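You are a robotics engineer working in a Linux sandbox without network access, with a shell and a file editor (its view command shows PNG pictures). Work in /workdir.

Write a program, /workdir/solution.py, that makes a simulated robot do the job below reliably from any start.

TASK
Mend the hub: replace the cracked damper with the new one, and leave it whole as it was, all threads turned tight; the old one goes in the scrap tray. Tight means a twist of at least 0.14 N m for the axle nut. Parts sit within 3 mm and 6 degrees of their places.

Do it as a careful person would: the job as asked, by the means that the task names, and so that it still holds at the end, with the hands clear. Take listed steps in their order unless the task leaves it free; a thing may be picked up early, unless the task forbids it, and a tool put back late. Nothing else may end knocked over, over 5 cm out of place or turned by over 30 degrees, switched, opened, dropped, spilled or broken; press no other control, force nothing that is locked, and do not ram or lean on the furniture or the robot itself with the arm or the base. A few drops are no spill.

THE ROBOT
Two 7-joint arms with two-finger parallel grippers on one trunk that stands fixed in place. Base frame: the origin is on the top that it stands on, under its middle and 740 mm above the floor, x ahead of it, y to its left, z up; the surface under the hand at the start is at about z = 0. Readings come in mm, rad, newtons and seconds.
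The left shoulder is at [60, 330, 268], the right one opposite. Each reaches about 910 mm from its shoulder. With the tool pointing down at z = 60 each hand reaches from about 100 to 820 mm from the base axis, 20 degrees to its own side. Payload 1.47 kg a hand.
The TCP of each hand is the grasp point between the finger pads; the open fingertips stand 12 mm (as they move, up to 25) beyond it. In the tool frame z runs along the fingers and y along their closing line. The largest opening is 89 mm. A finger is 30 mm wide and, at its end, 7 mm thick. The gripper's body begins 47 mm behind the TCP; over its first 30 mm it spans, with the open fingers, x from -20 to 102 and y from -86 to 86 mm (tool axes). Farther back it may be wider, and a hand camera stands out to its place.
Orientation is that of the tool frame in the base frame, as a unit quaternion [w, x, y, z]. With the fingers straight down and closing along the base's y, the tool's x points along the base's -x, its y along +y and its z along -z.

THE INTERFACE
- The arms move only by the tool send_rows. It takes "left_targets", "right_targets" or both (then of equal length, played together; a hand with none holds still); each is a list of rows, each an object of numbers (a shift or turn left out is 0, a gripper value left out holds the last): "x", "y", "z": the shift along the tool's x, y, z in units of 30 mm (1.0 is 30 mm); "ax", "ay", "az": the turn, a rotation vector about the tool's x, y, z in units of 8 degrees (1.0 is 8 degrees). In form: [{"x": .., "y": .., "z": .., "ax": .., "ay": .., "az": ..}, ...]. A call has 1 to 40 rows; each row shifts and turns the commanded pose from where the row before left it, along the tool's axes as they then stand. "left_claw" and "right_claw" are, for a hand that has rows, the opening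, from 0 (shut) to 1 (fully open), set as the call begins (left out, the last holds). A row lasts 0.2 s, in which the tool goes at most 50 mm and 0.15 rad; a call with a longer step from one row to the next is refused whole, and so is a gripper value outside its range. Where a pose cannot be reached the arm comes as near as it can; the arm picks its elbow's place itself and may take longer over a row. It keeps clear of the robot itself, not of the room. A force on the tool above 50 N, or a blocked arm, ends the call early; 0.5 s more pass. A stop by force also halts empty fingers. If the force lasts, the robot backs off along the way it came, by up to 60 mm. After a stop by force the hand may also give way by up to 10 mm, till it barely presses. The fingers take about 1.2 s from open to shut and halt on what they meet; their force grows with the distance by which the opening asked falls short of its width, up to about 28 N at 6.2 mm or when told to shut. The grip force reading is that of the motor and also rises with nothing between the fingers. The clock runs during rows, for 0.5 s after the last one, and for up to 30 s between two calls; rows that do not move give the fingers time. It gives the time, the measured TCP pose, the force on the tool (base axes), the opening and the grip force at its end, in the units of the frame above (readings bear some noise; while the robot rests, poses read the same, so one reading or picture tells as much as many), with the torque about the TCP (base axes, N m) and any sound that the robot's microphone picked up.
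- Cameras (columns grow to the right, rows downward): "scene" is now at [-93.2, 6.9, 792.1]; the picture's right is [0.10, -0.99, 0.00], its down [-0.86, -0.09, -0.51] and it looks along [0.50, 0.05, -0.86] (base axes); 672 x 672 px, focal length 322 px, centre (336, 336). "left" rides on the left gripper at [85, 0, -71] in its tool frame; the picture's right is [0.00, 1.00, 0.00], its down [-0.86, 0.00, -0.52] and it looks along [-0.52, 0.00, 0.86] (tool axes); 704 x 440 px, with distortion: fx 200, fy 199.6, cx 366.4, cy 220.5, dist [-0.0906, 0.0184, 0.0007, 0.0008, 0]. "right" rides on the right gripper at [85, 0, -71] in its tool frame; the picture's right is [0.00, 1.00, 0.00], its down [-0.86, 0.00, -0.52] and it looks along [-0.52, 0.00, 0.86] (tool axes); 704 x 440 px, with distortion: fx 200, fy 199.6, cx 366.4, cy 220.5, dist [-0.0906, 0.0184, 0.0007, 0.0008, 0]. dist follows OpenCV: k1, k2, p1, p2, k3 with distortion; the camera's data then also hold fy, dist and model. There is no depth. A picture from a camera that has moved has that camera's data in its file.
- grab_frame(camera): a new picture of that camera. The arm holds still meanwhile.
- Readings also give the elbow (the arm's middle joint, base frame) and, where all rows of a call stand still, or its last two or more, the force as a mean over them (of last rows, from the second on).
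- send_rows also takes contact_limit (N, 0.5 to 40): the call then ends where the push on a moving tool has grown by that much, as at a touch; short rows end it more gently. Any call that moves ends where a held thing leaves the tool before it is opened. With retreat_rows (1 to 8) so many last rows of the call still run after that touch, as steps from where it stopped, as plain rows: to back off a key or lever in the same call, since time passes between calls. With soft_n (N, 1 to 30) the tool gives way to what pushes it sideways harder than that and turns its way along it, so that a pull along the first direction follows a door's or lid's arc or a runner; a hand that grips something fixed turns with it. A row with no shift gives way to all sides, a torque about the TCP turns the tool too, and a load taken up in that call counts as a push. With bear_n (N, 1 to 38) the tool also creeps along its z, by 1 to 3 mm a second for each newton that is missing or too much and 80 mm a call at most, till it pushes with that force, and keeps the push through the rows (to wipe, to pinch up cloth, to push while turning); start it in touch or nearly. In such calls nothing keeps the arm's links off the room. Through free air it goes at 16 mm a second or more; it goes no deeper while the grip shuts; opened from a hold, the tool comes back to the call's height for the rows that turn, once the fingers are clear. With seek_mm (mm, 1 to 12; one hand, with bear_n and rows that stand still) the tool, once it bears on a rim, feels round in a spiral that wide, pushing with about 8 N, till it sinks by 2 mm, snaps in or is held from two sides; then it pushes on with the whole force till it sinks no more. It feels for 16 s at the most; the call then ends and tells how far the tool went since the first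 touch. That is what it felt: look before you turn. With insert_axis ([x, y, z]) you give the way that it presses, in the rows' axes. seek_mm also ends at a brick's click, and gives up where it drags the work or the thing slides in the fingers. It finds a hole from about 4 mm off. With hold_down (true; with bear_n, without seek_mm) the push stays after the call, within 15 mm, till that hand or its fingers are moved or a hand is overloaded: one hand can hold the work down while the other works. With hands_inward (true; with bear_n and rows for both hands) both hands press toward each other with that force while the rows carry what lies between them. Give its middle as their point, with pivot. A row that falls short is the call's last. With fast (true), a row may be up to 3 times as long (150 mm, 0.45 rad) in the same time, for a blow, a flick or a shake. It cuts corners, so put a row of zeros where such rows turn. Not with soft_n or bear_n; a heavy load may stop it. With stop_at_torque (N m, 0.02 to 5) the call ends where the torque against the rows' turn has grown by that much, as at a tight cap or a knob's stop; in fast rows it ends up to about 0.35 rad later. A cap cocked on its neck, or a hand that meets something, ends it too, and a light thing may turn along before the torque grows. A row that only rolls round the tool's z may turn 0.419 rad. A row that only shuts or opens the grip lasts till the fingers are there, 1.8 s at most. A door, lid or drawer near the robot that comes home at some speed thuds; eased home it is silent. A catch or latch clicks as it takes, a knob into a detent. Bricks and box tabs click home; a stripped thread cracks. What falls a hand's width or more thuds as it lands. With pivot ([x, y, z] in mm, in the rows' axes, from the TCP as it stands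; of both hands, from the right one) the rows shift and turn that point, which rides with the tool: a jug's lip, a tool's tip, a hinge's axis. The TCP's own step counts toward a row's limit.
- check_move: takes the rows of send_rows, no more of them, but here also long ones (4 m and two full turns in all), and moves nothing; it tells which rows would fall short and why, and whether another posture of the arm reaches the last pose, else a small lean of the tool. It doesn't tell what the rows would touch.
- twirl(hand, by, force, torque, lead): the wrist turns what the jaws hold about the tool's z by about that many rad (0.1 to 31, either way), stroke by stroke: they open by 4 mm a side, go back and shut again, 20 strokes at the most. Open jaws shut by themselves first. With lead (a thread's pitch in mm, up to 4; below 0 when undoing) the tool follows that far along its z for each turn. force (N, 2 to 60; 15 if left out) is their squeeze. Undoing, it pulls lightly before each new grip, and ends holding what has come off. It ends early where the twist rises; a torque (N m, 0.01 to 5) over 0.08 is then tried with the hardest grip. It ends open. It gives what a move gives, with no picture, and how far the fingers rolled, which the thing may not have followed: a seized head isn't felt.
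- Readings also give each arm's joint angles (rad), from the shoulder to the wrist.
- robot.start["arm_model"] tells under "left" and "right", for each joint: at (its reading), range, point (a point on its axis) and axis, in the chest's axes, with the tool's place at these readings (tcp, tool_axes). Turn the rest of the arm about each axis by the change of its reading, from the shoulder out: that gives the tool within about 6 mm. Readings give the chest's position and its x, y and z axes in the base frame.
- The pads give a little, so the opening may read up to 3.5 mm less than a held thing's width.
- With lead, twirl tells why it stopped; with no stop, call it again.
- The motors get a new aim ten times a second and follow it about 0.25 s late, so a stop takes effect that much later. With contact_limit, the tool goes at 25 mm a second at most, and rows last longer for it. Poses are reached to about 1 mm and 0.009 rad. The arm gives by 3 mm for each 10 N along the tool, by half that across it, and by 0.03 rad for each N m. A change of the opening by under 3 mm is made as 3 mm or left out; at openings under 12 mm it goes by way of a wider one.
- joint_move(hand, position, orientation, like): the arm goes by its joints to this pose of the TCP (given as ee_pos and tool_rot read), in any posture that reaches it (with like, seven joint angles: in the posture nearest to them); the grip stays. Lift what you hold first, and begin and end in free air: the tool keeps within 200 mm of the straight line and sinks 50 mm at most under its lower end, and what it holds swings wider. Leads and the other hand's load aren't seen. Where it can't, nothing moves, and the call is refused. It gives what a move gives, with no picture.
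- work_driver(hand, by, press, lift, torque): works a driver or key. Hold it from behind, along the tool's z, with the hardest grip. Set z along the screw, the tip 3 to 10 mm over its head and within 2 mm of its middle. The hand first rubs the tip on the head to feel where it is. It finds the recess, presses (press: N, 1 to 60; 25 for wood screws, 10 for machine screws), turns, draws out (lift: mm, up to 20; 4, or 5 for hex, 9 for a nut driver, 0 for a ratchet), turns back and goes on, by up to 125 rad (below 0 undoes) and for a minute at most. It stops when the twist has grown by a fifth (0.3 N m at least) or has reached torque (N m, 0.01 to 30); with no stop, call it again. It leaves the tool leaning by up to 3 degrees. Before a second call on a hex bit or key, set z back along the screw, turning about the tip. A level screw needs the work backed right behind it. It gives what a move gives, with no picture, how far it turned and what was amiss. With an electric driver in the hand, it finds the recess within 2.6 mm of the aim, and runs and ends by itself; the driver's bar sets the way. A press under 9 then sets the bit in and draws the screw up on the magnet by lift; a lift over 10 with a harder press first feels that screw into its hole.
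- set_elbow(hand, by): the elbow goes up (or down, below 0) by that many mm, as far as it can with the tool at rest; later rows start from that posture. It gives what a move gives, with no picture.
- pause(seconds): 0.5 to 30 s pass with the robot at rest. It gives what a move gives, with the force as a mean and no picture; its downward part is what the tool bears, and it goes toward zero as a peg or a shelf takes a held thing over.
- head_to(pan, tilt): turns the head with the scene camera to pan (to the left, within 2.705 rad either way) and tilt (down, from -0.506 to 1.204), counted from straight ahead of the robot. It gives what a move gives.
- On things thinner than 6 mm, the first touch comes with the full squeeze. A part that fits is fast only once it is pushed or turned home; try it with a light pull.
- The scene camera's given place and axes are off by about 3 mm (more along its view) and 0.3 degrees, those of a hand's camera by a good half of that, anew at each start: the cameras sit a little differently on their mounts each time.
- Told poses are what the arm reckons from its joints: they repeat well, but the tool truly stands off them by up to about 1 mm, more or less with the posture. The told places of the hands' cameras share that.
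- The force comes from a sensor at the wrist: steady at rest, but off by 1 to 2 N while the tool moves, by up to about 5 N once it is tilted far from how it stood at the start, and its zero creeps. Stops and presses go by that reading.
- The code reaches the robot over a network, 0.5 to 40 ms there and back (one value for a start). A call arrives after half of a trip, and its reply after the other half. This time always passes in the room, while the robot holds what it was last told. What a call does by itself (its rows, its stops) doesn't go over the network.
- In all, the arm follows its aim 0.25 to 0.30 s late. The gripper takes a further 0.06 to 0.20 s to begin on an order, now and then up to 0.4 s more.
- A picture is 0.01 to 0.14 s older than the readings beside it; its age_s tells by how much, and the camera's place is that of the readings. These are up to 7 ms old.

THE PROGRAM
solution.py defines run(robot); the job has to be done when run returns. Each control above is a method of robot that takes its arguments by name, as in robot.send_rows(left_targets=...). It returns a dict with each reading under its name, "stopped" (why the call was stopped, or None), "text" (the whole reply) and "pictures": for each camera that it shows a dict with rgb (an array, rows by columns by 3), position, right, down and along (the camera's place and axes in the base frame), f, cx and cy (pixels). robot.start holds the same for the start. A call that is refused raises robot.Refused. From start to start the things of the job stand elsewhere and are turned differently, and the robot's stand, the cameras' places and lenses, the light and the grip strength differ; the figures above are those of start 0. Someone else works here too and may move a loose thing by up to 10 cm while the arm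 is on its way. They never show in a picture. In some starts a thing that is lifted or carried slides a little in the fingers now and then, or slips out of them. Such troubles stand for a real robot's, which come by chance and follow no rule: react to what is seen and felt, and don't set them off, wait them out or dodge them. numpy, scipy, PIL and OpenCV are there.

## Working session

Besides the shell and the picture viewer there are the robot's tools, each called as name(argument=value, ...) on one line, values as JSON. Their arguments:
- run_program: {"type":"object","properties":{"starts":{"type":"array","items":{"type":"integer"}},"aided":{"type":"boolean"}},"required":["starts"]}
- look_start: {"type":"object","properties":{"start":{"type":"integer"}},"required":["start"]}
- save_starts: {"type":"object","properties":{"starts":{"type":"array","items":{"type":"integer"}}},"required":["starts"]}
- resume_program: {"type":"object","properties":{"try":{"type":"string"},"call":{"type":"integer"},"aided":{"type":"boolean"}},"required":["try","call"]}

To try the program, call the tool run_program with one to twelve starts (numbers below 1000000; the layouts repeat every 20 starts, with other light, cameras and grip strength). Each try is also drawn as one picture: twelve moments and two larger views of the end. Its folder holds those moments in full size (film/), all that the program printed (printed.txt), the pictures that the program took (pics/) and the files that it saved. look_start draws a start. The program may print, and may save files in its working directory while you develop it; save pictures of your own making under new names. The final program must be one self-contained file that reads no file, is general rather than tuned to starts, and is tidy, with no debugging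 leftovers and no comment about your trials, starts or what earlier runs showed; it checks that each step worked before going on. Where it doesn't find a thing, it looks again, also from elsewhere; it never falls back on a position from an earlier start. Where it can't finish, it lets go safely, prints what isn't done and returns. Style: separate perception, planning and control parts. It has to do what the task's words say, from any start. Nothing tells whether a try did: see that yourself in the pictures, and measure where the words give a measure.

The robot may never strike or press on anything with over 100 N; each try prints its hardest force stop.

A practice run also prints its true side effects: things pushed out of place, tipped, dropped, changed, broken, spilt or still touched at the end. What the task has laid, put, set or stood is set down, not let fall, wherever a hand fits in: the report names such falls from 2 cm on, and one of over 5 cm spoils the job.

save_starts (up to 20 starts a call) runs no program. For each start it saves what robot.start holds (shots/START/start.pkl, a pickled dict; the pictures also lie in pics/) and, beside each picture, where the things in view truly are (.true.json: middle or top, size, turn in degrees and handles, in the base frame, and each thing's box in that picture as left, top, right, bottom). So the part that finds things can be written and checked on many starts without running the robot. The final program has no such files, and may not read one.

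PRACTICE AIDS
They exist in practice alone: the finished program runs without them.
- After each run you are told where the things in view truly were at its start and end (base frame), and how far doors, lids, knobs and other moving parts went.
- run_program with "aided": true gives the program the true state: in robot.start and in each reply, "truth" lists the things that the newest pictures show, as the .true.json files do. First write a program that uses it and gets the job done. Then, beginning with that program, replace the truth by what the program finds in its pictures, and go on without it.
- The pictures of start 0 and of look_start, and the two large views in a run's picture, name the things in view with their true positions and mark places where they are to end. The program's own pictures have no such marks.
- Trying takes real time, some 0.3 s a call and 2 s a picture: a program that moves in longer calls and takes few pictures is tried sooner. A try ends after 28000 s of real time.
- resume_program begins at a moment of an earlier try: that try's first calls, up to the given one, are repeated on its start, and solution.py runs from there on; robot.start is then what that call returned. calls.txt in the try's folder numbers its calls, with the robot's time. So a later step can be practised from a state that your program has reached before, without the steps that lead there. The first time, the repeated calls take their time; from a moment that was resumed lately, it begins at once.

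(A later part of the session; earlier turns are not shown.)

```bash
                ("find the cracked damper", self.find_cracked),
                ("put the cracked damper in the tray", self.scrap),
                ("fit the new damper", self.fit_damper),
                *((f"refit the {part.name}", partial(self.refit, part)) for part in (CARRIER, COLLAR, WASHER)),
                ("refit and tighten the axle nut", self.tighten)]

    def park(self, part):
        bench = self.bench
        if part is WASHER:
            self.bring(part, lambda: all_round(raised(bench.places[REST], REST.height)), host=REST)
        else:
            self.bring(part, lambda: all_round(bench.free_spot(part, PARKING[part]), 360 if part is CARRIER else 30))

    def find_cracked(self):
        bench = self.bench
        for back in (85, 40, 120):
            view = self.look_down(bench.hub, back, self.hands[1:])
            self.see_hub(view)
            self.pocket = cracked_pocket(view, bench.hub)
            if self.pocket is not None:
                bench.full_pockets = [pocket for pocket in POCKETS if pocket is not self.pocket]
                bench.note(OLD_DAMPER, bench.hub @ self.pocket)
                return
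        raise Stuck("no damper looks cracked")

    def scrap(self):
        def in_tray():
            return [self.bench.places[TRAY] @ upright(0, 0, TRAY_FLOOR, angle) @ OLD_DAMPER.resting(attitude)
                    for angle in (90, 270) for attitude in (LEVEL, UPSIDE_DOWN)]

        self.search(NEW_DAMPER)
        self.search(TRAY)
        self.bring(OLD_DAMPER, in_tray, host=TRAY)

    def fit_damper(self):
        self.bring(NEW_DAMPER, lambda: [self.bench.hub @ self.pocket])

    def refit(self, part):
        self.bring(part, lambda: all_round(self.bench.seat(part), 90 if part is CARRIER else 30))

    def tighten(self):
        bench = self.bench
        self.bring(NUT, lambda: all_round(raised(bench.hub, THREAD_START)))
        plan = self.approach(NUT, lambda: [bench.places[NUT]], NUT.grips)
        self.reach_down(NUT, plan)
        tight = self.screw_down(plan.hand)
        plan.hand.set_opening(plan.grip.opening)
        plan.hand.move(raised(plan.hand.aim, HOVER), pace=15)
        bench.note(NUT, bench.seat(NUT))
        if not tight or self.see_again(plan.hand.look(), NUT) == math.inf:
            raise Stuck("the nut is not tight")


def run(robot):
    repair = Repair(robot)
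    steps = repair.steps()
    try:
        while steps:
            steps[0][1]()
            steps.pop(0)
    except (Mishap, Stuck) as trouble:
        print(f"Stopped: {trouble}. Not done: {'; '.join(name for name, _ in steps)}.")
    repair.withdraw()
E
sed -i 's/^from dataclasses import dataclass, replace/from dataclasses import dataclass, replace\nfrom functools import partial/' src/10_geometry.py
python3 - <<'E'
p='/workdir/dev/debug.py'; s=open(p).read()
a=s.index('_held0 = held_pose'); b=s.index('_cal0 = calibrate')
s=s[:a]+'''_held0 = held_pose
def held_pose(view, part, tool, held, screens):
    p = _held0(view, part, tool, held, screens); q = None if p is None else tool @ p
    _log('held', part.name, 'exp', _ps(tool @ held), '->', _ps(q), '' if p is None else f'm {match(view, part.shape, q, screens):.2f}', _truth(part, tool @ held))
    return p
_hub0 = hub_pose
def hub_pose(view, hub, covered, screens):
    p = _hub0(view, hub, covered, screens)
    _log('hub', covered, _ps(p), '' if p is None else f'm {match(view, CARRIER.shape if covered else HUB, raised(p, 92 * covered), screens):.2f}',
         [(t['centre'][:2], t['yaw']) for t in _S['truth'] if t['name'] == 'wheel hub' and 'centre' in t])
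    return p
'''+s[b:]
s=s.replace("(p.hand.side, _ps(start @ p.grip.tool), _ps(p.goal @ p.grip.tool), round(p.cost, 2))","(p.hand.side, _ps(start @ p.grip.tool), p.grip.width, round(p.cost, 2))")
a=s.index('_steps0 = Job.steps'); b=s.index('_run0 = run')
s=s[:a]+'''_steps0 = Repair.steps
_PARTS = {p.name: p for p in (NUT, WASHER, COLLAR, CARRIER, NEW_DAMPER, OLD_DAMPER, TRAY, REST)}
def _save(job, k):
    b = job.bench
    if b is None: return
    ix = lambda q: [i for i, p in enumerate(POCKETS) if p is q][0]
    _pickle.dump(dict(step=k, board=b.board, hub=b.hub, places={p.name: q for p, q in b.places.items()}, missing={p.name: q for p, q in b.missing.items()},
                      fallen=[p.name for p in b.fallen], full=[ix(q) for q in b.full_pockets], pocket=None if job.pocket is None else ix(job.pocket),
                      hands=[(h.bias, h.mount, h.aim) for h in job.hands], model=job.hands[0].link.readings['arm_model']), open(f"state{_S['calls']:04d}.pkl", 'wb'))
    _log('saved state at call', _S['calls'], 'step', k)
def _load(job, d):
    b = job.bench = Bench(d['board'], [h.shoulder for h in job.hands]); b.hub = d['hub']
    b.places = {_PARTS[n]: q for n, q in d['places'].items()}; b.missing = {_PARTS[n]: q for n, q in d['missing'].items()}
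    b.fallen = {_PARTS[n] for n in d['fallen']}; b.full_pockets = [POCKETS[i] for i in d['full']]; job.pocket = None if d['pocket'] is None else POCKETS[d['pocket']]
    for h, (bias, mount, aim) in zip(job.hands, d['hands']): h.bias, h.mount, h.aim = bias, mount, aim
def _steps(self):
    _S['job'] = self; steps = _steps0(self); first = 0
    if _S.get('state'): _load(self, _S['state']); first = _S['state']['step']
    return [(n, (lambda n=n, f=f, k=k: (_S.update(step=k), _log('=====', n), _save(self, k), f()))) for k, (n, f) in enumerate(steps)][first:]
Repair.steps = _steps
_search0 = Worker.search
def _search(self, part):
    if part in self.bench.fallen and not any(h.load for h in self.hands): _save(self, _S['step'])
    return _search0(self, part)
Worker.search = _search
'''+s[b:]
s=s.replace("'truth': []}","'truth': [], 'calls': 0}").replace("_S['link'] = self; r =","_S['link'] = self; _S['calls'] += 1; r =").replace("_S['n'] += 1;","_S['n'] += 1; _S['calls'] += 1;")
s=s.replace('''    t = _time.time()
''','''    t = _time.time()
    if 'RESUME' in globals():
        _S['state'] = _pickle.load(open('/workdir/runs/%s/state%04d.pkl' % RESUME, 'rb')); _S['calls'] = RESUME[1]; robot.start['arm_model'] = _S['state']['model']
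''')
open(p,'w').write(s)
E
sed -i 's/FIXTURE/HUB/g' dev/t13.py; sh dev/build.sh dev/debug.py && cat > dev/t19.py <<'E'
exec(open('/workdir/dev/pv.py').read())
class H:
    FULL_OPENING=89
    def __init__(s,side,y): s.side=side; s.shoulder=np.array([60,y,268.])
hands=[H('r',-330),H('l',330)]
def show(n,p,start,t): print(f'  {n:22s}',None if p is None else (p.hand.side,ps(start@p.grip.tool),p.grip.width,round(p.cost,2)),round(time.time()-t,1))
for hx,hy in ((234,-205),(284,-55)):
    b=Bench(shift(hx,hy),[h.shoulder for h in hands]); print(hx,hy)
    for part in (NUT,WASHER,COLLAR,CARRIER):
        g=(lambda: all_round(raised(b.places[REST],7))) if part is WASHER else (lambda: all_round(b.free_spot(part,PARKING[part])))
        t=time.time(); s=b.places[part]; p=plan_carry(hands,part.grips,s,g,b.obstacles([part])); show(part.name,p,s,t); b.places[part]=g()[0]; print('       ',ps(inverse(b.hub)@g()[0]))
    b.full_pockets=[q for i,q in enumerate(POCKETS) if i!=2]
    for part in (NEW_DAMPER,NUT,COLLAR):
        for att in (LEVEL,*part.tumbles):
            s=b.hub@upright(60,170,12,40)@part.resting(att); keep=b.places.get(part); b.places[part]=s; t=time.time(); p=plan_relay(hands,b,part)
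            show(f'{part.name} {tilt(att):.0f}',p,s,t)
            if p: c,g=easiest_goal(p.hand,p.grip,s@p.grip.tool,inverse(p.grip.tool),p.goals(),b.obstacles([part])); print('        ->',ps(g),ps(g@p.grip.tool))
            b.places.pop(part)
            if keep is not None: b.places[part]=keep
E
python3 dev/t19.py
```

```text
1404 solution.py
234 -205
  axle nut               ('r', '(234.0,-205.0,195.1 h60.0 t180.0)', 19.0, 1.42) 0.4
        (160.2,-42.8,12.0 h0.0 t0.0)
  washer                 ('r', '(234.0,-205.0,185.8 h30.0 t180.0)', 28.0, 1.34) 0.4
        (48.0,-332.0,19.0 h0.0 t0.0)
  collar                 ('r', '(234.0,-205.0,176.1 h30.0 t180.0)', 22.0, 0.97) 0.7
        (158.9,15.9,12.0 h0.0 t0.0)
  sprocket carrier       ('r', '(234.0,-205.0,155.3 h0.0 t180.0)', 47.5, 0.23) 0.1
        (57.4,-185.6,12.0 h0.0 t0.0)
  new damper 0           ('r', '(304.7,-26.0,46.3 h40.0 t180.0)', 70.0, 0.17) 2.0
        -> (363.2,-53.8,12.0 h30.0 t0.0) (375.4,-46.8,46.3 h30.0 t180.0)
  new damper 90          ('r', '(282.5,-44.7,48.5 h40.0 t135.0)', 70.0, 4.23) 2.5
        -> (383.2,-113.8,12.0 h30.0 t0.0) (399.7,-104.2,39.0 h30.0 t135.0)
  new damper 90          ('l', '(305.5,-25.3,40.0 h-140.0 t135.0)', 70.0, 3.07) 2.2
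        -> (363.2,-53.8,12.0 h-150.0 t0.0) (372.8,-48.2,39.0 h30.0 t135.0)
  new damper 90          None 1.8
  new damper 90          None 1.8
  new damper 180         ('l', '(302.9,-27.5,37.2 h40.0 t150.0)', 70.0, 2.77) 3.6
        -> (375.2,-53.8,29.5 h150.0 t90.0) (374.2,-53.2,41.1 h-30.0 t120.0)
  axle nut 0             ('r', '(294.0,-35.0,39.6 h40.0 t180.0)', 19.0, 0.55) 1.8
        -> (364.2,-52.8,12.0 h30.0 t0.0) (364.2,-52.8,39.6 h30.0 t180.0)
  axle nut 96            None 1.5
  axle nut 103           None 1.4
  axle nut 180           None 4.6
  collar 0               ('r', '(294.0,-35.0,41.1 h40.0 t180.0)', 22.0, 0.3) 2.7
        -> (382.9,-144.1,12.0 h30.0 t0.0) (382.9,-144.1,41.1 h30.0 t180.0)
  collar 90              None 1.6
284 -55
  axle nut               ('l', '(284.0,-55.0,195.1 h-60.0 t180.0)', 19.0, 1.38) 0.2
        (160.2,-42.8,12.0 h0.0 t0.0)
  washer                 ('r', '(284.0,-55.0,185.8 h30.0 t180.0)', 28.0, 1.32) 0.2
        (48.0,-332.0,19.0 h0.0 t0.0)
  collar                 ('r', '(284.0,-55.0,176.1 h60.0 t180.0)', 22.0, 0.97) 0.4
        (158.9,15.9,12.0 h0.0 t0.0)
  sprocket carrier       ('r', '(284.0,-55.0,155.3 h0.0 t180.0)', 47.5, 0.21) 0.1
        (57.4,-185.6,12.0 h0.0 t0.0)
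  new damper 0           ('l', '(354.7,124.0,46.3 h40.0 t180.0)', 70.0, 0.21) 1.2
        -> (413.2,96.2,12.0 h30.0 t0.0) (425.4,103.2,46.3 h30.0 t180.0)
  new damper 90          ('l', '(332.5,105.3,48.5 h40.0 t135.0)', 70.0, 4.18) 1.4
        -> (413.2,96.2,12.0 h30.0 t0.0) (429.7,105.8,39.0 h30.0 t135.0)
  new damper 90          ('l', '(355.5,124.7,40.0 h40.0 t135.0)', 70.0, 3.09) 1.3
        -> (413.2,96.2,12.0 h-30.0 t0.0) (403.7,101.8,39.0 h-30.0 t135.0)
  new damper 90          None 1.1
  new damper 90          None 1.1
  new damper 180         ('l', '(352.9,122.5,37.2 h40.0 t150.0)', 70.0, 2.77) 2.4
        -> (425.2,96.2,29.5 h150.0 t90.0) (424.2,96.8,41.1 h-30.0 t120.0)
  axle nut 0             ('l', '(344.0,115.0,39.6 h-20.0 t180.0)', 19.0, 0.55) 1.8
        -> (414.2,97.2,12.0 h30.0 t0.0) (414.2,97.2,39.6 h-30.0 t180.0)
  axle nut 96            None 1.4
  axle nut 103           None 1.3
  axle nut 180           None 4.6
  collar 0               ('l', '(344.0,115.0,41.1 h-20.0 t180.0)', 22.0, 0.31) 2.7
        -> (412.9,95.9,12.0 h30.0 t0.0) (412.9,95.9,41.1 h-30.0 t180.0)
  collar 90              None 1.6
```

```bash
cd /workdir && ls && wc -l src/* dev/* && cat dev/build.sh && cat dev/debug.py && ls runs | tail -30
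```

```text
dev
pics
runs
shots
solution.py
src
start0
summ.py
   159 src/10_geometry.py
   170 src/20_parts.py
   284 src/30_vision.py
   204 src/40_planning.py
   148 src/50_control.py
   339 src/60_job.py
    77 dev/base.py
     1 dev/build.sh
   100 dev/debug.py
     7 dev/debug_rec.py
    30 dev/e1.py
    29 dev/e10.py
    14 dev/e11.py
    14 dev/e12.py
    19 dev/e2.py
    46 dev/e3.py
    27 dev/e4.py
    24 dev/e5.py
    23 dev/e6.py
    43 dev/e7.py
    11 dev/e8.py
    38 dev/e9.py
    15 dev/mont.py
    29 dev/pv.py
     1 dev/sh.sh
    21 dev/shapes0.py
     1 dev/show.sh
    17 dev/t1.py
    20 dev/t10.py
     8 dev/t11.py
    33 dev/t12.py
    26 dev/t13.py
     7 dev/t14.py
    10 dev/t15.py
    11 dev/t16.py
     8 dev/t17.py
    25 dev/t18.py
    19 dev/t19.py
    22 dev/t2.py
    18 dev/t3.py
    16 dev/t4.py
    15 dev/t5.py
    24 dev/t6.py
    18 dev/t7.py
    22 dev/t8.py
     8 dev/t9.py
    28 dev/vis.py
  2229 total
cd /workdir && cat src/*.py "$@" > solution.py && python3 -c "import ast;ast.parse(open('solution.py').read())" && wc -l solution.py


# ---------------- development logging (not part of the final file)
import pickle as _pickle, builtins as _b, time as _time, traceback as _tb
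_LOG = open('log.txt', 'w'); _S = {'n': 0, 'link': None, 'truth': [], 'calls': 0}
_TN = {'axle nut': 'axle nut', 'washer': 'axle washer', 'collar': 'axle collar', 'sprocket carrier': 'sprocket carrier',
       'new damper': 'damper', 'cracked damper': 'cracked damper', 'scrap tray': 'scrap tray'}
def _log(*a):
    c = _S['link'].readings['clock'] if _S['link'] else 0
    _b.print(f'[{c:.0f}]', *a, file=_LOG); _LOG.flush()
def print(*a):
    _b.print(*a); _log('PRINT', *a)
def _ps(p): return 'None' if p is None else f'({p[0,3]:.1f},{p[1,3]:.1f},{p[2,3]:.1f} h{heading(p):.1f} t{min(tilt(p),180-tilt(p)):.1f})'
def _truth(part, near):
    ts = [t for t in _S['truth'] if t['name'] == _TN.get(part.name) and 'centre' in t]
    if not ts: return ''
    t = min(ts, key=lambda t: np.linalg.norm(np.array(t['centre']) - near[:3, 3]))
    return f"TRUE {t['centre'][0]:.0f},{t['centre'][1]:.0f},{t['foot_top_z'][0]:.0f} h{t['yaw']:.0f} t{t['tilt']}"
_call0 = Link.call
def _call(self, control, **a):
    _S['link'] = self; _S['calls'] += 1; r = _call0(self, control, **a); R = self.readings
    side = a.get('hand') or ('left' if 'left_targets' in a else 'right')
    extra = [l for l in R['text'].split('\n') if not l.startswith(('left_', 'right_', 'chest', 'head', 'clock', 'stopped in row', 'stops so far', 'left joints', 'right joints', 'truth'))]
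    q = Rotation.from_quat(np.roll(R[side + '_tool_rot'], -1)).as_matrix(); p = shift(*R[side + '_ee_pos']); p[:3, :3] = q
    _log('   .', control[:5], side[0], len(a.get(side + '_targets', [])), {k: v for k, v in a.items() if 'targets' not in k and k != 'hand'} or '', _ps(p), 'F', R[side + '_contact_force'], 'Tz', R[side + '_torque'][2],
         'w', R[side + '_gripper_width'], 'j7', round(R[side + '_joint angles'][6], 1), 'elb', [round(v) for v in R[side + '_elbow']], ('STOP ' + r[:90]) if r else '', [e[:100] for e in extra] or '')
    return r
Link.call = _call
def _look(self):
    r = self.link.robot.grab_frame(camera=self.side); pic = r['pictures'][self.side]; _S['n'] += 1; _S['calls'] += 1; _S['truth'] = r.get('truth', [])
    _pickle.dump(dict(picture=pic, bias=self.bias, mount=self.mount, width=self.width, tool=self.pose, truth=_S['truth'], side=self.side,
                      load=self.load and (self.load.part.name, self.load.pose)), open(f"v{_S['n']:03d}.pkl", 'wb'))
    _log('look', _S['n'], self.side, _ps(self.pose))
    return View(pic, self.bias, self.mount, [(hand_shape(self.width), self.pose)])
Hand.look = _look
_find0 = find
def find(view, part, centre, half, screens=(), **k):
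    p = _find0(view, part, centre, half, screens, **k)
    _log('find', part.name, 'near', _ps(centre), half, '->', _ps(p), '' if p is None else f'm {match(view, part.shape, p, screens):.2f} tint {tint(view, part.shape, p, screens).round(2)}', _truth(part, centre if p is None else p))
    return p
_conf0 = confirm
def confirm(view, part, seat, screens):
    p = _conf0(view, part, seat, screens)
    _log('confirm', part.name, 'near', _ps(seat), '->', _ps(p), f'm {match(view, part.shape, seat if p is None else p, screens):.2f} tint {tint(view, part.shape, seat if p is None else p, screens).round(2)}', _truth(part, seat))
    return p
_held0 = held_pose
def held_pose(view, part, tool, held, screens):
    p = _held0(view, part, tool, held, screens); q = None if p is None else tool @ p
    _log('held', part.name, 'exp', _ps(tool @ held), '->', _ps(q), '' if p is None else f'm {match(view, part.shape, q, screens):.2f}', _truth(part, tool @ held))
    return p
_hub0 = hub_pose
def hub_pose(view, hub, covered, screens):
    p = _hub0(view, hub, covered, screens)
    _log('hub', covered, _ps(p), '' if p is None else f'm {match(view, CARRIER.shape if covered else HUB, raised(p, 92 * covered), screens):.2f}',
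         [(t['centre'][:2], t['yaw']) for t in _S['truth'] if t['name'] == 'wheel hub' and 'centre' in t])
    return p
_cal0 = calibrate
def calibrate(views, carrier, screens):
    m, p = _cal0(views, carrier, screens)
    _log('calib', m[:3, 3].round(2), np.degrees(cv2.Rodrigues(m[:3, :3])[0].ravel()).round(2), _ps(p), [round(match(v, CARRIER.shape, p, screens), 2) for v in views], _truth(CARRIER, p))
    return m, p
_plan0 = plan_carry
def plan_carry(hands, grips, start, goals, obstacles):
    p = _plan0(hands, grips, start, goals, obstacles)
    _log('plan', _ps(start), None if p is None else (p.hand.side, _ps(start @ p.grip.tool), p.grip.width, round(p.cost, 2)))
    return p
_steps0 = Repair.steps
_PARTS = {p.name: p for p in (NUT, WASHER, COLLAR, CARRIER, NEW_DAMPER, OLD_DAMPER, TRAY, REST)}
def _save(job, k):
    b = job.bench
    if b is None: return
    ix = lambda q: [i for i, p in enumerate(POCKETS) if p is q][0]
    _pickle.dump(dict(step=k, board=b.board, hub=b.hub, places={p.name: q for p, q in b.places.items()}, missing={p.name: q for p, q in b.missing.items()},
                      fallen=[p.name for p in b.fallen], full=[ix(q) for q in b.full_pockets], pocket=None if job.pocket is None else ix(job.pocket),
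                      hands=[(h.bias, h.mount, h.aim) for h in job.hands], model=job.hands[0].link.readings['arm_model']), open(f"state{_S['calls']:04d}.pkl", 'wb'))
    _log('saved state at call', _S['calls'], 'step', k)
def _load(job, d):
    b = job.bench = Bench(d['board'], [h.shoulder for h in job.hands]); b.hub = d['hub']
    b.places = {_PARTS[n]: q for n, q in d['places'].items()}; b.missing = {_PARTS[n]: q for n, q in d['missing'].items()}
    b.fallen = {_PARTS[n] for n in d['fallen']}; b.full_pockets = [POCKETS[i] for i in d['full']]; job.pocket = None if d['pocket'] is None else POCKETS[d['pocket']]
    for h, (bias, mount, aim) in zip(job.hands, d['hands']): h.bias, h.mount, h.aim = bias, mount, aim
def _steps(self):
    _S['job'] = self; steps = _steps0(self); first = 0
    if _S.get('state'): _load(self, _S['state']); first = _S['state']['step']
    return [(n, (lambda n=n, f=f, k=k: (_S.update(step=k), _log('=====', n), _save(self, k), f()))) for k, (n, f) in enumerate(steps)][first:]
Repair.steps = _steps
_search0 = Worker.search
def _search(self, part):
    if part in self.bench.fallen and not any(h.load for h in self.hands): _save(self, _S['step'])
    return _search0(self, part)
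Worker.search = _search
_run0 = run
def run(robot):
    t = _time.time()
    if 'RESUME' in globals():
        _S['state'] = _pickle.load(open('/workdir/runs/%s/state%04d.pkl' % RESUME, 'rb')); _S['calls'] = RESUME[1]; robot.start['arm_model'] = _S['state']['model']
    try: _run0(robot)
    except BaseException:
        _log(_tb.format_exc()); raise
    finally: _log('real seconds', round(_time.time() - t))
004_start0
005_start0
006_start0
007_start0
008_start0
009_start0
010_start0
011_start0
012_start1
012_start10
012_start12
012_start14
012_start3
012_start5
013_start0
013_start1
013_start10
013_start11
013_start2
013_start3
013_start4
013_start5
013_start6
013_start7
013_start8
013_start9
014_start1
015_start6
016_start6
017_start6
```

```bash
cd /workdir && cat src/00* src/10_geometry.py src/20_parts.py
```

```text
"""Mend the hub: take it apart, swap the cracked damper for the new one, and build it up again.

Lengths are in mm and forces in N. Angles are in degrees unless a name says otherwise.
A pose is a 4 x 4 matrix. The file has four parts: models, perception, planning and control.
"""
import math
from dataclasses import dataclass, replace
from functools import partial

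import cv2
import numpy as np
from scipy.spatial import ConvexHull
from scipy.spatial.transform import Rotation


# ======================================================================================
# Models: frames, and the shapes of the parts
# ======================================================================================

def turn(axis, degrees):
    pose = np.eye(4)
    pose[:3, :3] = Rotation.from_euler(axis, degrees, degrees=True).as_matrix()
    return pose


def shift(x=0.0, y=0.0, z=0.0):
    pose = np.eye(4)
    pose[:3, 3] = x, y, z
    return pose


def upright(x, y, z, yaw=0.0):
    return shift(x, y, z) @ turn("z", yaw)


def raised(pose, height):
    return shift(z=height) @ pose


def backed(tool, distance):
    """A tool pose drawn back along its fingers."""
    return tool @ shift(z=-distance)


def small_move(step):
    """The pose made of a shift step[:3] and a rotation vector step[3:]."""
    pose = shift(*step[:3])
    pose[:3, :3] = cv2.Rodrigues(np.radians(np.asarray(step[3:], float)))[0]
    return pose


def step_between(start, goal):
    """The step that small_move turns into the way from start to goal."""
    way = inverse(start) @ goal
    return np.r_[way[:3, 3], np.degrees(Rotation.from_matrix(way[:3, :3]).as_rotvec())]


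def apply(pose, points):
    return np.asarray(points, float) @ pose[:3, :3].T + pose[:3, 3]


def inverse(pose):
    return np.linalg.inv(pose)


def heading(pose):
    """The turn about the vertical of a pose whose z points more or less up or down."""
    up = math.copysign(1.0, pose[2, 2])
    return math.degrees(math.atan2(pose[1, 0] - up * pose[0, 1], pose[0, 0] + up * pose[1, 1]))


def tilt(pose):
    return math.degrees(math.acos(np.clip(pose[2, 2], -1.0, 1.0)))


def wrap(angle, period=360.0):
    return (angle + period / 2) % period - period / 2


def apart(a, b):
    """The level distance between two poses."""
    return float(np.linalg.norm(a[:2, 3] - b[:2, 3]))


def ring(radius, z, count=32, centre=(0.0, 0.0), phase=0.0):
    angles = np.radians(phase) + np.arange(count) * 2 * np.pi / count
    return np.c_[centre[0] + radius * np.cos(angles), centre[1] + radius * np.sin(angles), np.full(count, z)]


def prism(radius, low, high, **options):
    return np.vstack([ring(radius, low, **options), ring(radius, high, **options)])


def block(xs, ys, zs):
    return np.array([(x, y, z) for x in xs for y in ys for z in zs], float)


class Shape:
    """A rigid thing as convex solids, with closed outlines marked on its level faces.

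    Edges are kept as sample points with their direction and the normals of the two faces
    that meet there. Plain solids hide edges but show none of their own.
    """

    def __init__(self, solids=(), marks=(), plain=(), spacing=1.5):
        self.hulls = [ConvexHull(points) for points in [*solids, *plain]]
        self.planes = [np.unique(hull.equations.round(5), axis=0) for hull in self.hulls]
        self.corners = np.vstack([hull.points for hull in self.hulls])
        edges = []
        for hull in self.hulls[:len(solids)]:
            normals = hull.equations[:, :3]
            for face, neighbours in enumerate(hull.neighbors):
                for k, other in enumerate(neighbours):
                    if other > face and normals[face] @ normals[other] < 0.9999:
                        a, b = hull.points[np.delete(hull.simplices[face], k)]
                        edges.append((a, b, normals[face], normals[other], normals[face] @ normals[other] < 0.8))
        for outline, facing in marks:
            normal = np.array([0.0, 0.0, facing])
            edges += [(a, b, normal, normal, True) for a, b in zip(outline, np.roll(outline, -1, axis=0))]
        samples = []
        for a, b, first, second, sharp in edges:
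            length = np.linalg.norm(b - a)
            count = max(1, round(length / spacing))
            samples += [[*(a + (b - a) * (i + 0.5) / count), *((b - a) / length), *first, *second, sharp]
                        for i in range(count)]
        samples = np.array(samples, float).reshape(-1, 13)
        points, _, first, second = np.split(samples[:, :12], 4, axis=1)
        flush = self.holds(points + 0.2 * (first - second)) | self.holds(points + 0.2 * (second - first))
        samples = samples[~flush | self.holds(points + 0.2 * (first + second)) | (first == second).all(axis=1)]
        self.points, self.tangents, self.first, self.second = np.split(samples[:, :12], 4, axis=1)
        self.sharp = samples[:, 12] > 0

    def holds(self, points):
        return np.any([(points @ planes[:, :3].T + planes[:, 3]).max(axis=1) < 0 for planes in self.planes], axis=0)

    def hides(self, eye, points, margin):
        """Which points lie behind this shape, grown by margin, as seen from eye (all in its frame)."""
        hidden = np.zeros(len(points), bool)
        for planes in self.planes:
            outside = planes[:, :3] @ eye + planes[:, 3] - margin
            slope = (points - eye) @ planes[:, :3].T
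            slope[np.abs(slope) < 1e-9] = 1e-9
            crossing = -outside / slope
            enter = np.where(slope < 0, crossing, 0.0).max(axis=1)
            leave = np.where(slope > 0, crossing, 1.0).min(axis=1)
            hidden |= enter < leave
        return hidden

    def edges(self, pose, eye, screens=()):
        """The points and directions (own frame) of the edges seen from eye past (shape, pose) screens."""
        local_eye = apply(inverse(pose), eye)
        sight = local_eye - self.points
        first, second = (sight * self.first).sum(1) > 0, (sight * self.second).sum(1) > 0
        keep = np.flatnonzero((first != second) | (first & self.sharp))
        keep = keep[~self.hides(local_eye, self.points[keep], -0.25)]
        for shape, place in screens:
            into = inverse(place)
            keep = keep[~shape.hides(apply(into, eye), apply(into @ pose, self.points[keep]), 0.8)]
        return self.points[keep], self.tangents[keep]


SPROCKET_TOP = 38.7


def polar(radius, angle):
    return radius * math.cos(math.radians(angle)), radius * math.sin(math.radians(angle))


def bore(radius, height):
    return [(ring(radius, height, 24), 1), (ring(radius, 0.0, 24), -1)]


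def carrier_shape(whole=True):
    """The sprocket with its boss, or the round boss alone."""
    top = SPROCKET_TOP
    boss = np.vstack([ring(23.85, top, 64), ring(23.2, 53.0, 64)])
    rings = [(ring(radius, 55.0, count), 1) for radius, count in ((18.3, 48), (10.9, 32), (6.3, 20))]
    if not whole:
        return Shape([boss], rings)
    teeth = [(*polar(radius, 10 * tooth + angle), top) for tooth in range(36)
             for angle, radius in ((-1.5, 69.4), (1.5, 69.4), (4.3, 76.0), (5.7, 76.0))]
    holes = [(ring(6.45, top, 12, polar(56.9, angle)), 1) for angle in range(0, 360, 45)]
    bolts = [prism(6.2, top, top + 5.5, count=6, centre=polar(40.4, angle)) for angle in range(45, 360, 90)]
    return Shape([boss, *bolts], [(np.array(teeth), 1), *holes, *rings],
                 [prism(69.4, top - 5, top), prism(56.0, 0.0, top), prism(18.3, top, 55.0)], spacing=2.5)


def damper_shape():
    """Two rubber blocks and the bridge that joins them. The origin lies 40 mm out from the axle, along x."""
    def layer(side, z, inset):
        outer, inner, gap, slot = 57.0 - inset, 26.7 + inset, 5.8 + inset, 2.6 + inset / 2
        arc = np.linspace(math.asin(slot / outer), math.pi / 4 - math.asin(gap / outer), 5)
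        ends = (math.asin(slot / inner), math.pi / 4 - math.asin(gap / inner))
        return [(radius * math.cos(angle) - 40, side * radius * math.sin(angle), z)
                for radius, angles in ((outer, arc), (inner, ends)) for angle in angles]

    blocks = [np.array([point for z, inset in ((0, 2.0), (5, 0), (22, 0), (24, 0.8)) for point in layer(side, z, inset)])
              for side in (1, -1)]
    return Shape([*blocks, block((-6.1, 9.5), (-3.0, 3.0), (16, 24))])


def tray_shape():
    walls = [block((-70, 70), (side * 46, side * 50), (0, 28)) for side in (1, -1)]
    walls += [block((side * 66, side * 70), (-46, 46), (0, 28)) for side in (1, -1)]
    return Shape([*walls, block((-66, 66), (-46, 46), (0, 4))], spacing=4.0)


def finger_reach(width):
    """How far the fingertips stand beyond the TCP at this opening."""
    return math.sqrt(60.0 ** 2 - ((width - 14) / 2) ** 2) - 34.8


def hand_down(x, y, z, direction):
    """The tool pose with the fingers straight down and the camera standing out in this direction."""
    return upright(x, y, z, direction) @ turn("x", 180)


def finger_points(width, side, profile):
    """Corners of one finger in the tool frame, from (back from the tip, out from the pad) pairs."""
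    return np.array([(x, side * (width / 2 + out), finger_reach(width) - back)
                     for back, out in profile for x in (-15, 0, 15)])


def hand_shape(width):
    """What of the hand stands in its own camera's way."""
    profiles = (((0, 0), (0, 7), (18, 11), (48, 0), (48, 11)), ((42, 0), (40, 17), (80, 42), (90, 0)))
    fingers = [finger_points(width, side, profile) for side in (1, -1) for profile in profiles]
    return Shape(plain=[*fingers, block((-40, 15), (-58, 58), (-120, -44))])


def hand_points(width):
    """Points on the outside of fingers, body, camera and wrist, in the tool frame."""
    profile = ((0, 0), (0, 7), (18, 11), (30, 11), (42, 18), (55, 25), (68, 35), (85, 42))
    return np.vstack([finger_points(width, 1, profile), finger_points(width, -1, profile),
                      block((-22, 0, 22), np.linspace(-45, 45, 7), (-47,)),
                      block((-40, 40), (-40, -20, 0, 20, 40), (-80,)),
                      block(np.linspace(30, 104, 7), (-16, 0, 16), (-68,)),
                      *(ring(50, -back, 8) for back in range(120, 300, 40))])


@dataclass(frozen=True, eq=False)
class Grip:
    """A way to hold a part: the tool's pose in the part's frame, the held width, the opening to come in with."""
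    tool: np.ndarray
    width: float
    opening: float
    drawback: float = 0.0


def pinches(width, opening, tips, directions, x=0.0, drawback=0.0):
    """Grips from above, with the fingertips at the given height in the part's frame."""
    return tuple(Grip(hand_down(x, 0, tips + finger_reach(width), direction), width, opening, drawback)
                 for direction in directions)


def pinches_round(width, opening, frames, depths):
    """Grips that close along the y of a frame and come from all round it, the tips so deep past its origin."""
    return tuple(Grip(frame @ turn("y", angle) @ turn("z", flip) @ shift(z=depth - finger_reach(width)),
                      width, opening, 0.5 + (max(depths) - depth) / 10)
                 for frame in frames for angle in range(0, 360, 15) for flip in (0, 180) for depth in depths)


def diameters(height, step):
    return [upright(0, 0, height, angle) for angle in range(0, 180, step)]


@dataclass(frozen=True, eq=False)
class Part:
    """A thing on the bench. Its origin is the middle of its underside."""
    name: str
    shape: Shape
    colour: str
    period: float                 # the turn after which it looks the same; 0 if it is round
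    seat: float = 0.0             # the height of its underside on the whole hub
    grips: tuple = ()             # the grips with which it can be fitted
    spare_grips: tuple = ()       # further grips, for where it lies awkwardly
    tumbles: tuple = ()           # turns onto the other faces on which it can rest
    weight: float = 0.0

    @property
    def height(self):
        return float(self.shape.corners[:, 2].max())

    @property
    def radius(self):
        return float(np.linalg.norm(self.shape.corners[:, :2], axis=1).max())

    def middle(self, pose):
        return apply(pose, (0.0, 0.0, self.height / 2))

    def resting(self, attitude):
        """Its pose when it lies on the level z = 0 in this attitude, its middle over the origin."""
        return shift(*-self.middle(attitude)[:2], -apply(attitude, self.shape.corners)[:, 2].min()) @ attitude


ALL_ROUND = range(0, 360, 30)
LEVEL, UPSIDE_DOWN = np.eye(4), turn("x", 180)
NUT = Part("axle nut", Shape([prism(10.95, 1.8, 13, count=6), prism(12.2, 0, 1.8)], bore(5.9, 13), spacing=1.2),
           "brass", 60, 167.5, pinches(19.0, 36, 2.5, range(0, 360, 60)),
           pinches_round(19.0, 38, diameters(7, 60), (0, 2.5, 5)), (turn("y", 96), turn("x", 103), UPSIDE_DOWN))
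WASHER = Part("washer", Shape([prism(13.95, 0, 2.5, count=48)], bore(6.7, 2.5), spacing=1.2), "brass", 0, 165.0,
              pinches(28.0, 40, -4.0, ALL_ROUND) + pinches(28.0, 34, 0.2, ALL_ROUND, drawback=2.0))
COLLAR = Part("collar", Shape([prism(10.9, 0, 18, count=40)], bore(6.8, 18), spacing=1.2),
              "grey", 0, 147.0, pinches(22.0, 38, 4.0, ALL_ROUND),
              pinches_round(22.0, 38, diameters(9, 15), (0, 4)), (turn("y", 90),))
CARRIER = Part("sprocket carrier", carrier_shape(), "grey", 90, 92.0, pinches(47.5, 64, 40.5, range(0, 360, 90)),
               weight=6.8)
NEW_DAMPER = Part("new damper", damper_shape(), "grey", 360, 88.0, pinches(70.0, 81, 16.0, (0, 180), x=14.0),
                  pinches_round(70.0, 84, [shift(4, 0, 12)], (-3, 3, 9))
                  + pinches_round(34.0, 50, [upright(0, 0, 12, 90)], (-4, 2, 8))
                  + pinches_round(24.0, 40, [shift(2, 0, 12) @ turn("x", 90)], (0, 10)),
                  (turn("y", -90), turn("y", 90), turn("x", 90) @ turn("z", 45), turn("x", -90) @ turn("z", -45),
                   UPSIDE_DOWN))
OLD_DAMPER = replace(NEW_DAMPER, name="cracked damper", colour="tan")
TRAY = Part("scrap tray", tray_shape(), "red", 180)
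REST = Part("washer rest", Shape([block((-25, 25), (-3, 3), (0, 7))]), "tan", 180)
BOSS = carrier_shape(whole=False)

# The hub on its block, and the board. Their frame lies on the bench under the axle, with x away from the robot.
BOARD_TOP, BLOCK_TOP, RIM_TOP, AXLE_TOP = 12.0, 34.5, 103.0, 184.0
BOARD_X, BOARD_Y = (-82.0, 218.0), (-400.0, 400.0)
REST_PLACE = shift(48, -332, BOARD_TOP)
TRAY_FLOOR = 4.0
THREAD_PITCH, THREAD_START = 1.25, 174.5
POCKETS = [upright(0, 0, NEW_DAMPER.seat, angle) @ shift(40) for angle in range(45, 360, 90)]
HUB = Shape([block((-79.7, 79.7), (-79.7, 79.7), (BOARD_TOP, BLOCK_TOP))],
            [(ring(radius, z, 64), 1) for radius, z in ((74.1, 86.8), (25.5, 107.0), (15.9, 107.0))],
            [prism(74, BLOCK_TOP, 86.7), prism(63.5, 86.7, RIM_TOP), prism(25.4, RIM_TOP, 106.9),
             prism(6.0, RIM_TOP, AXLE_TOP, count=12)], spacing=2.5)cat: 'src/00*': No such file or directory
```

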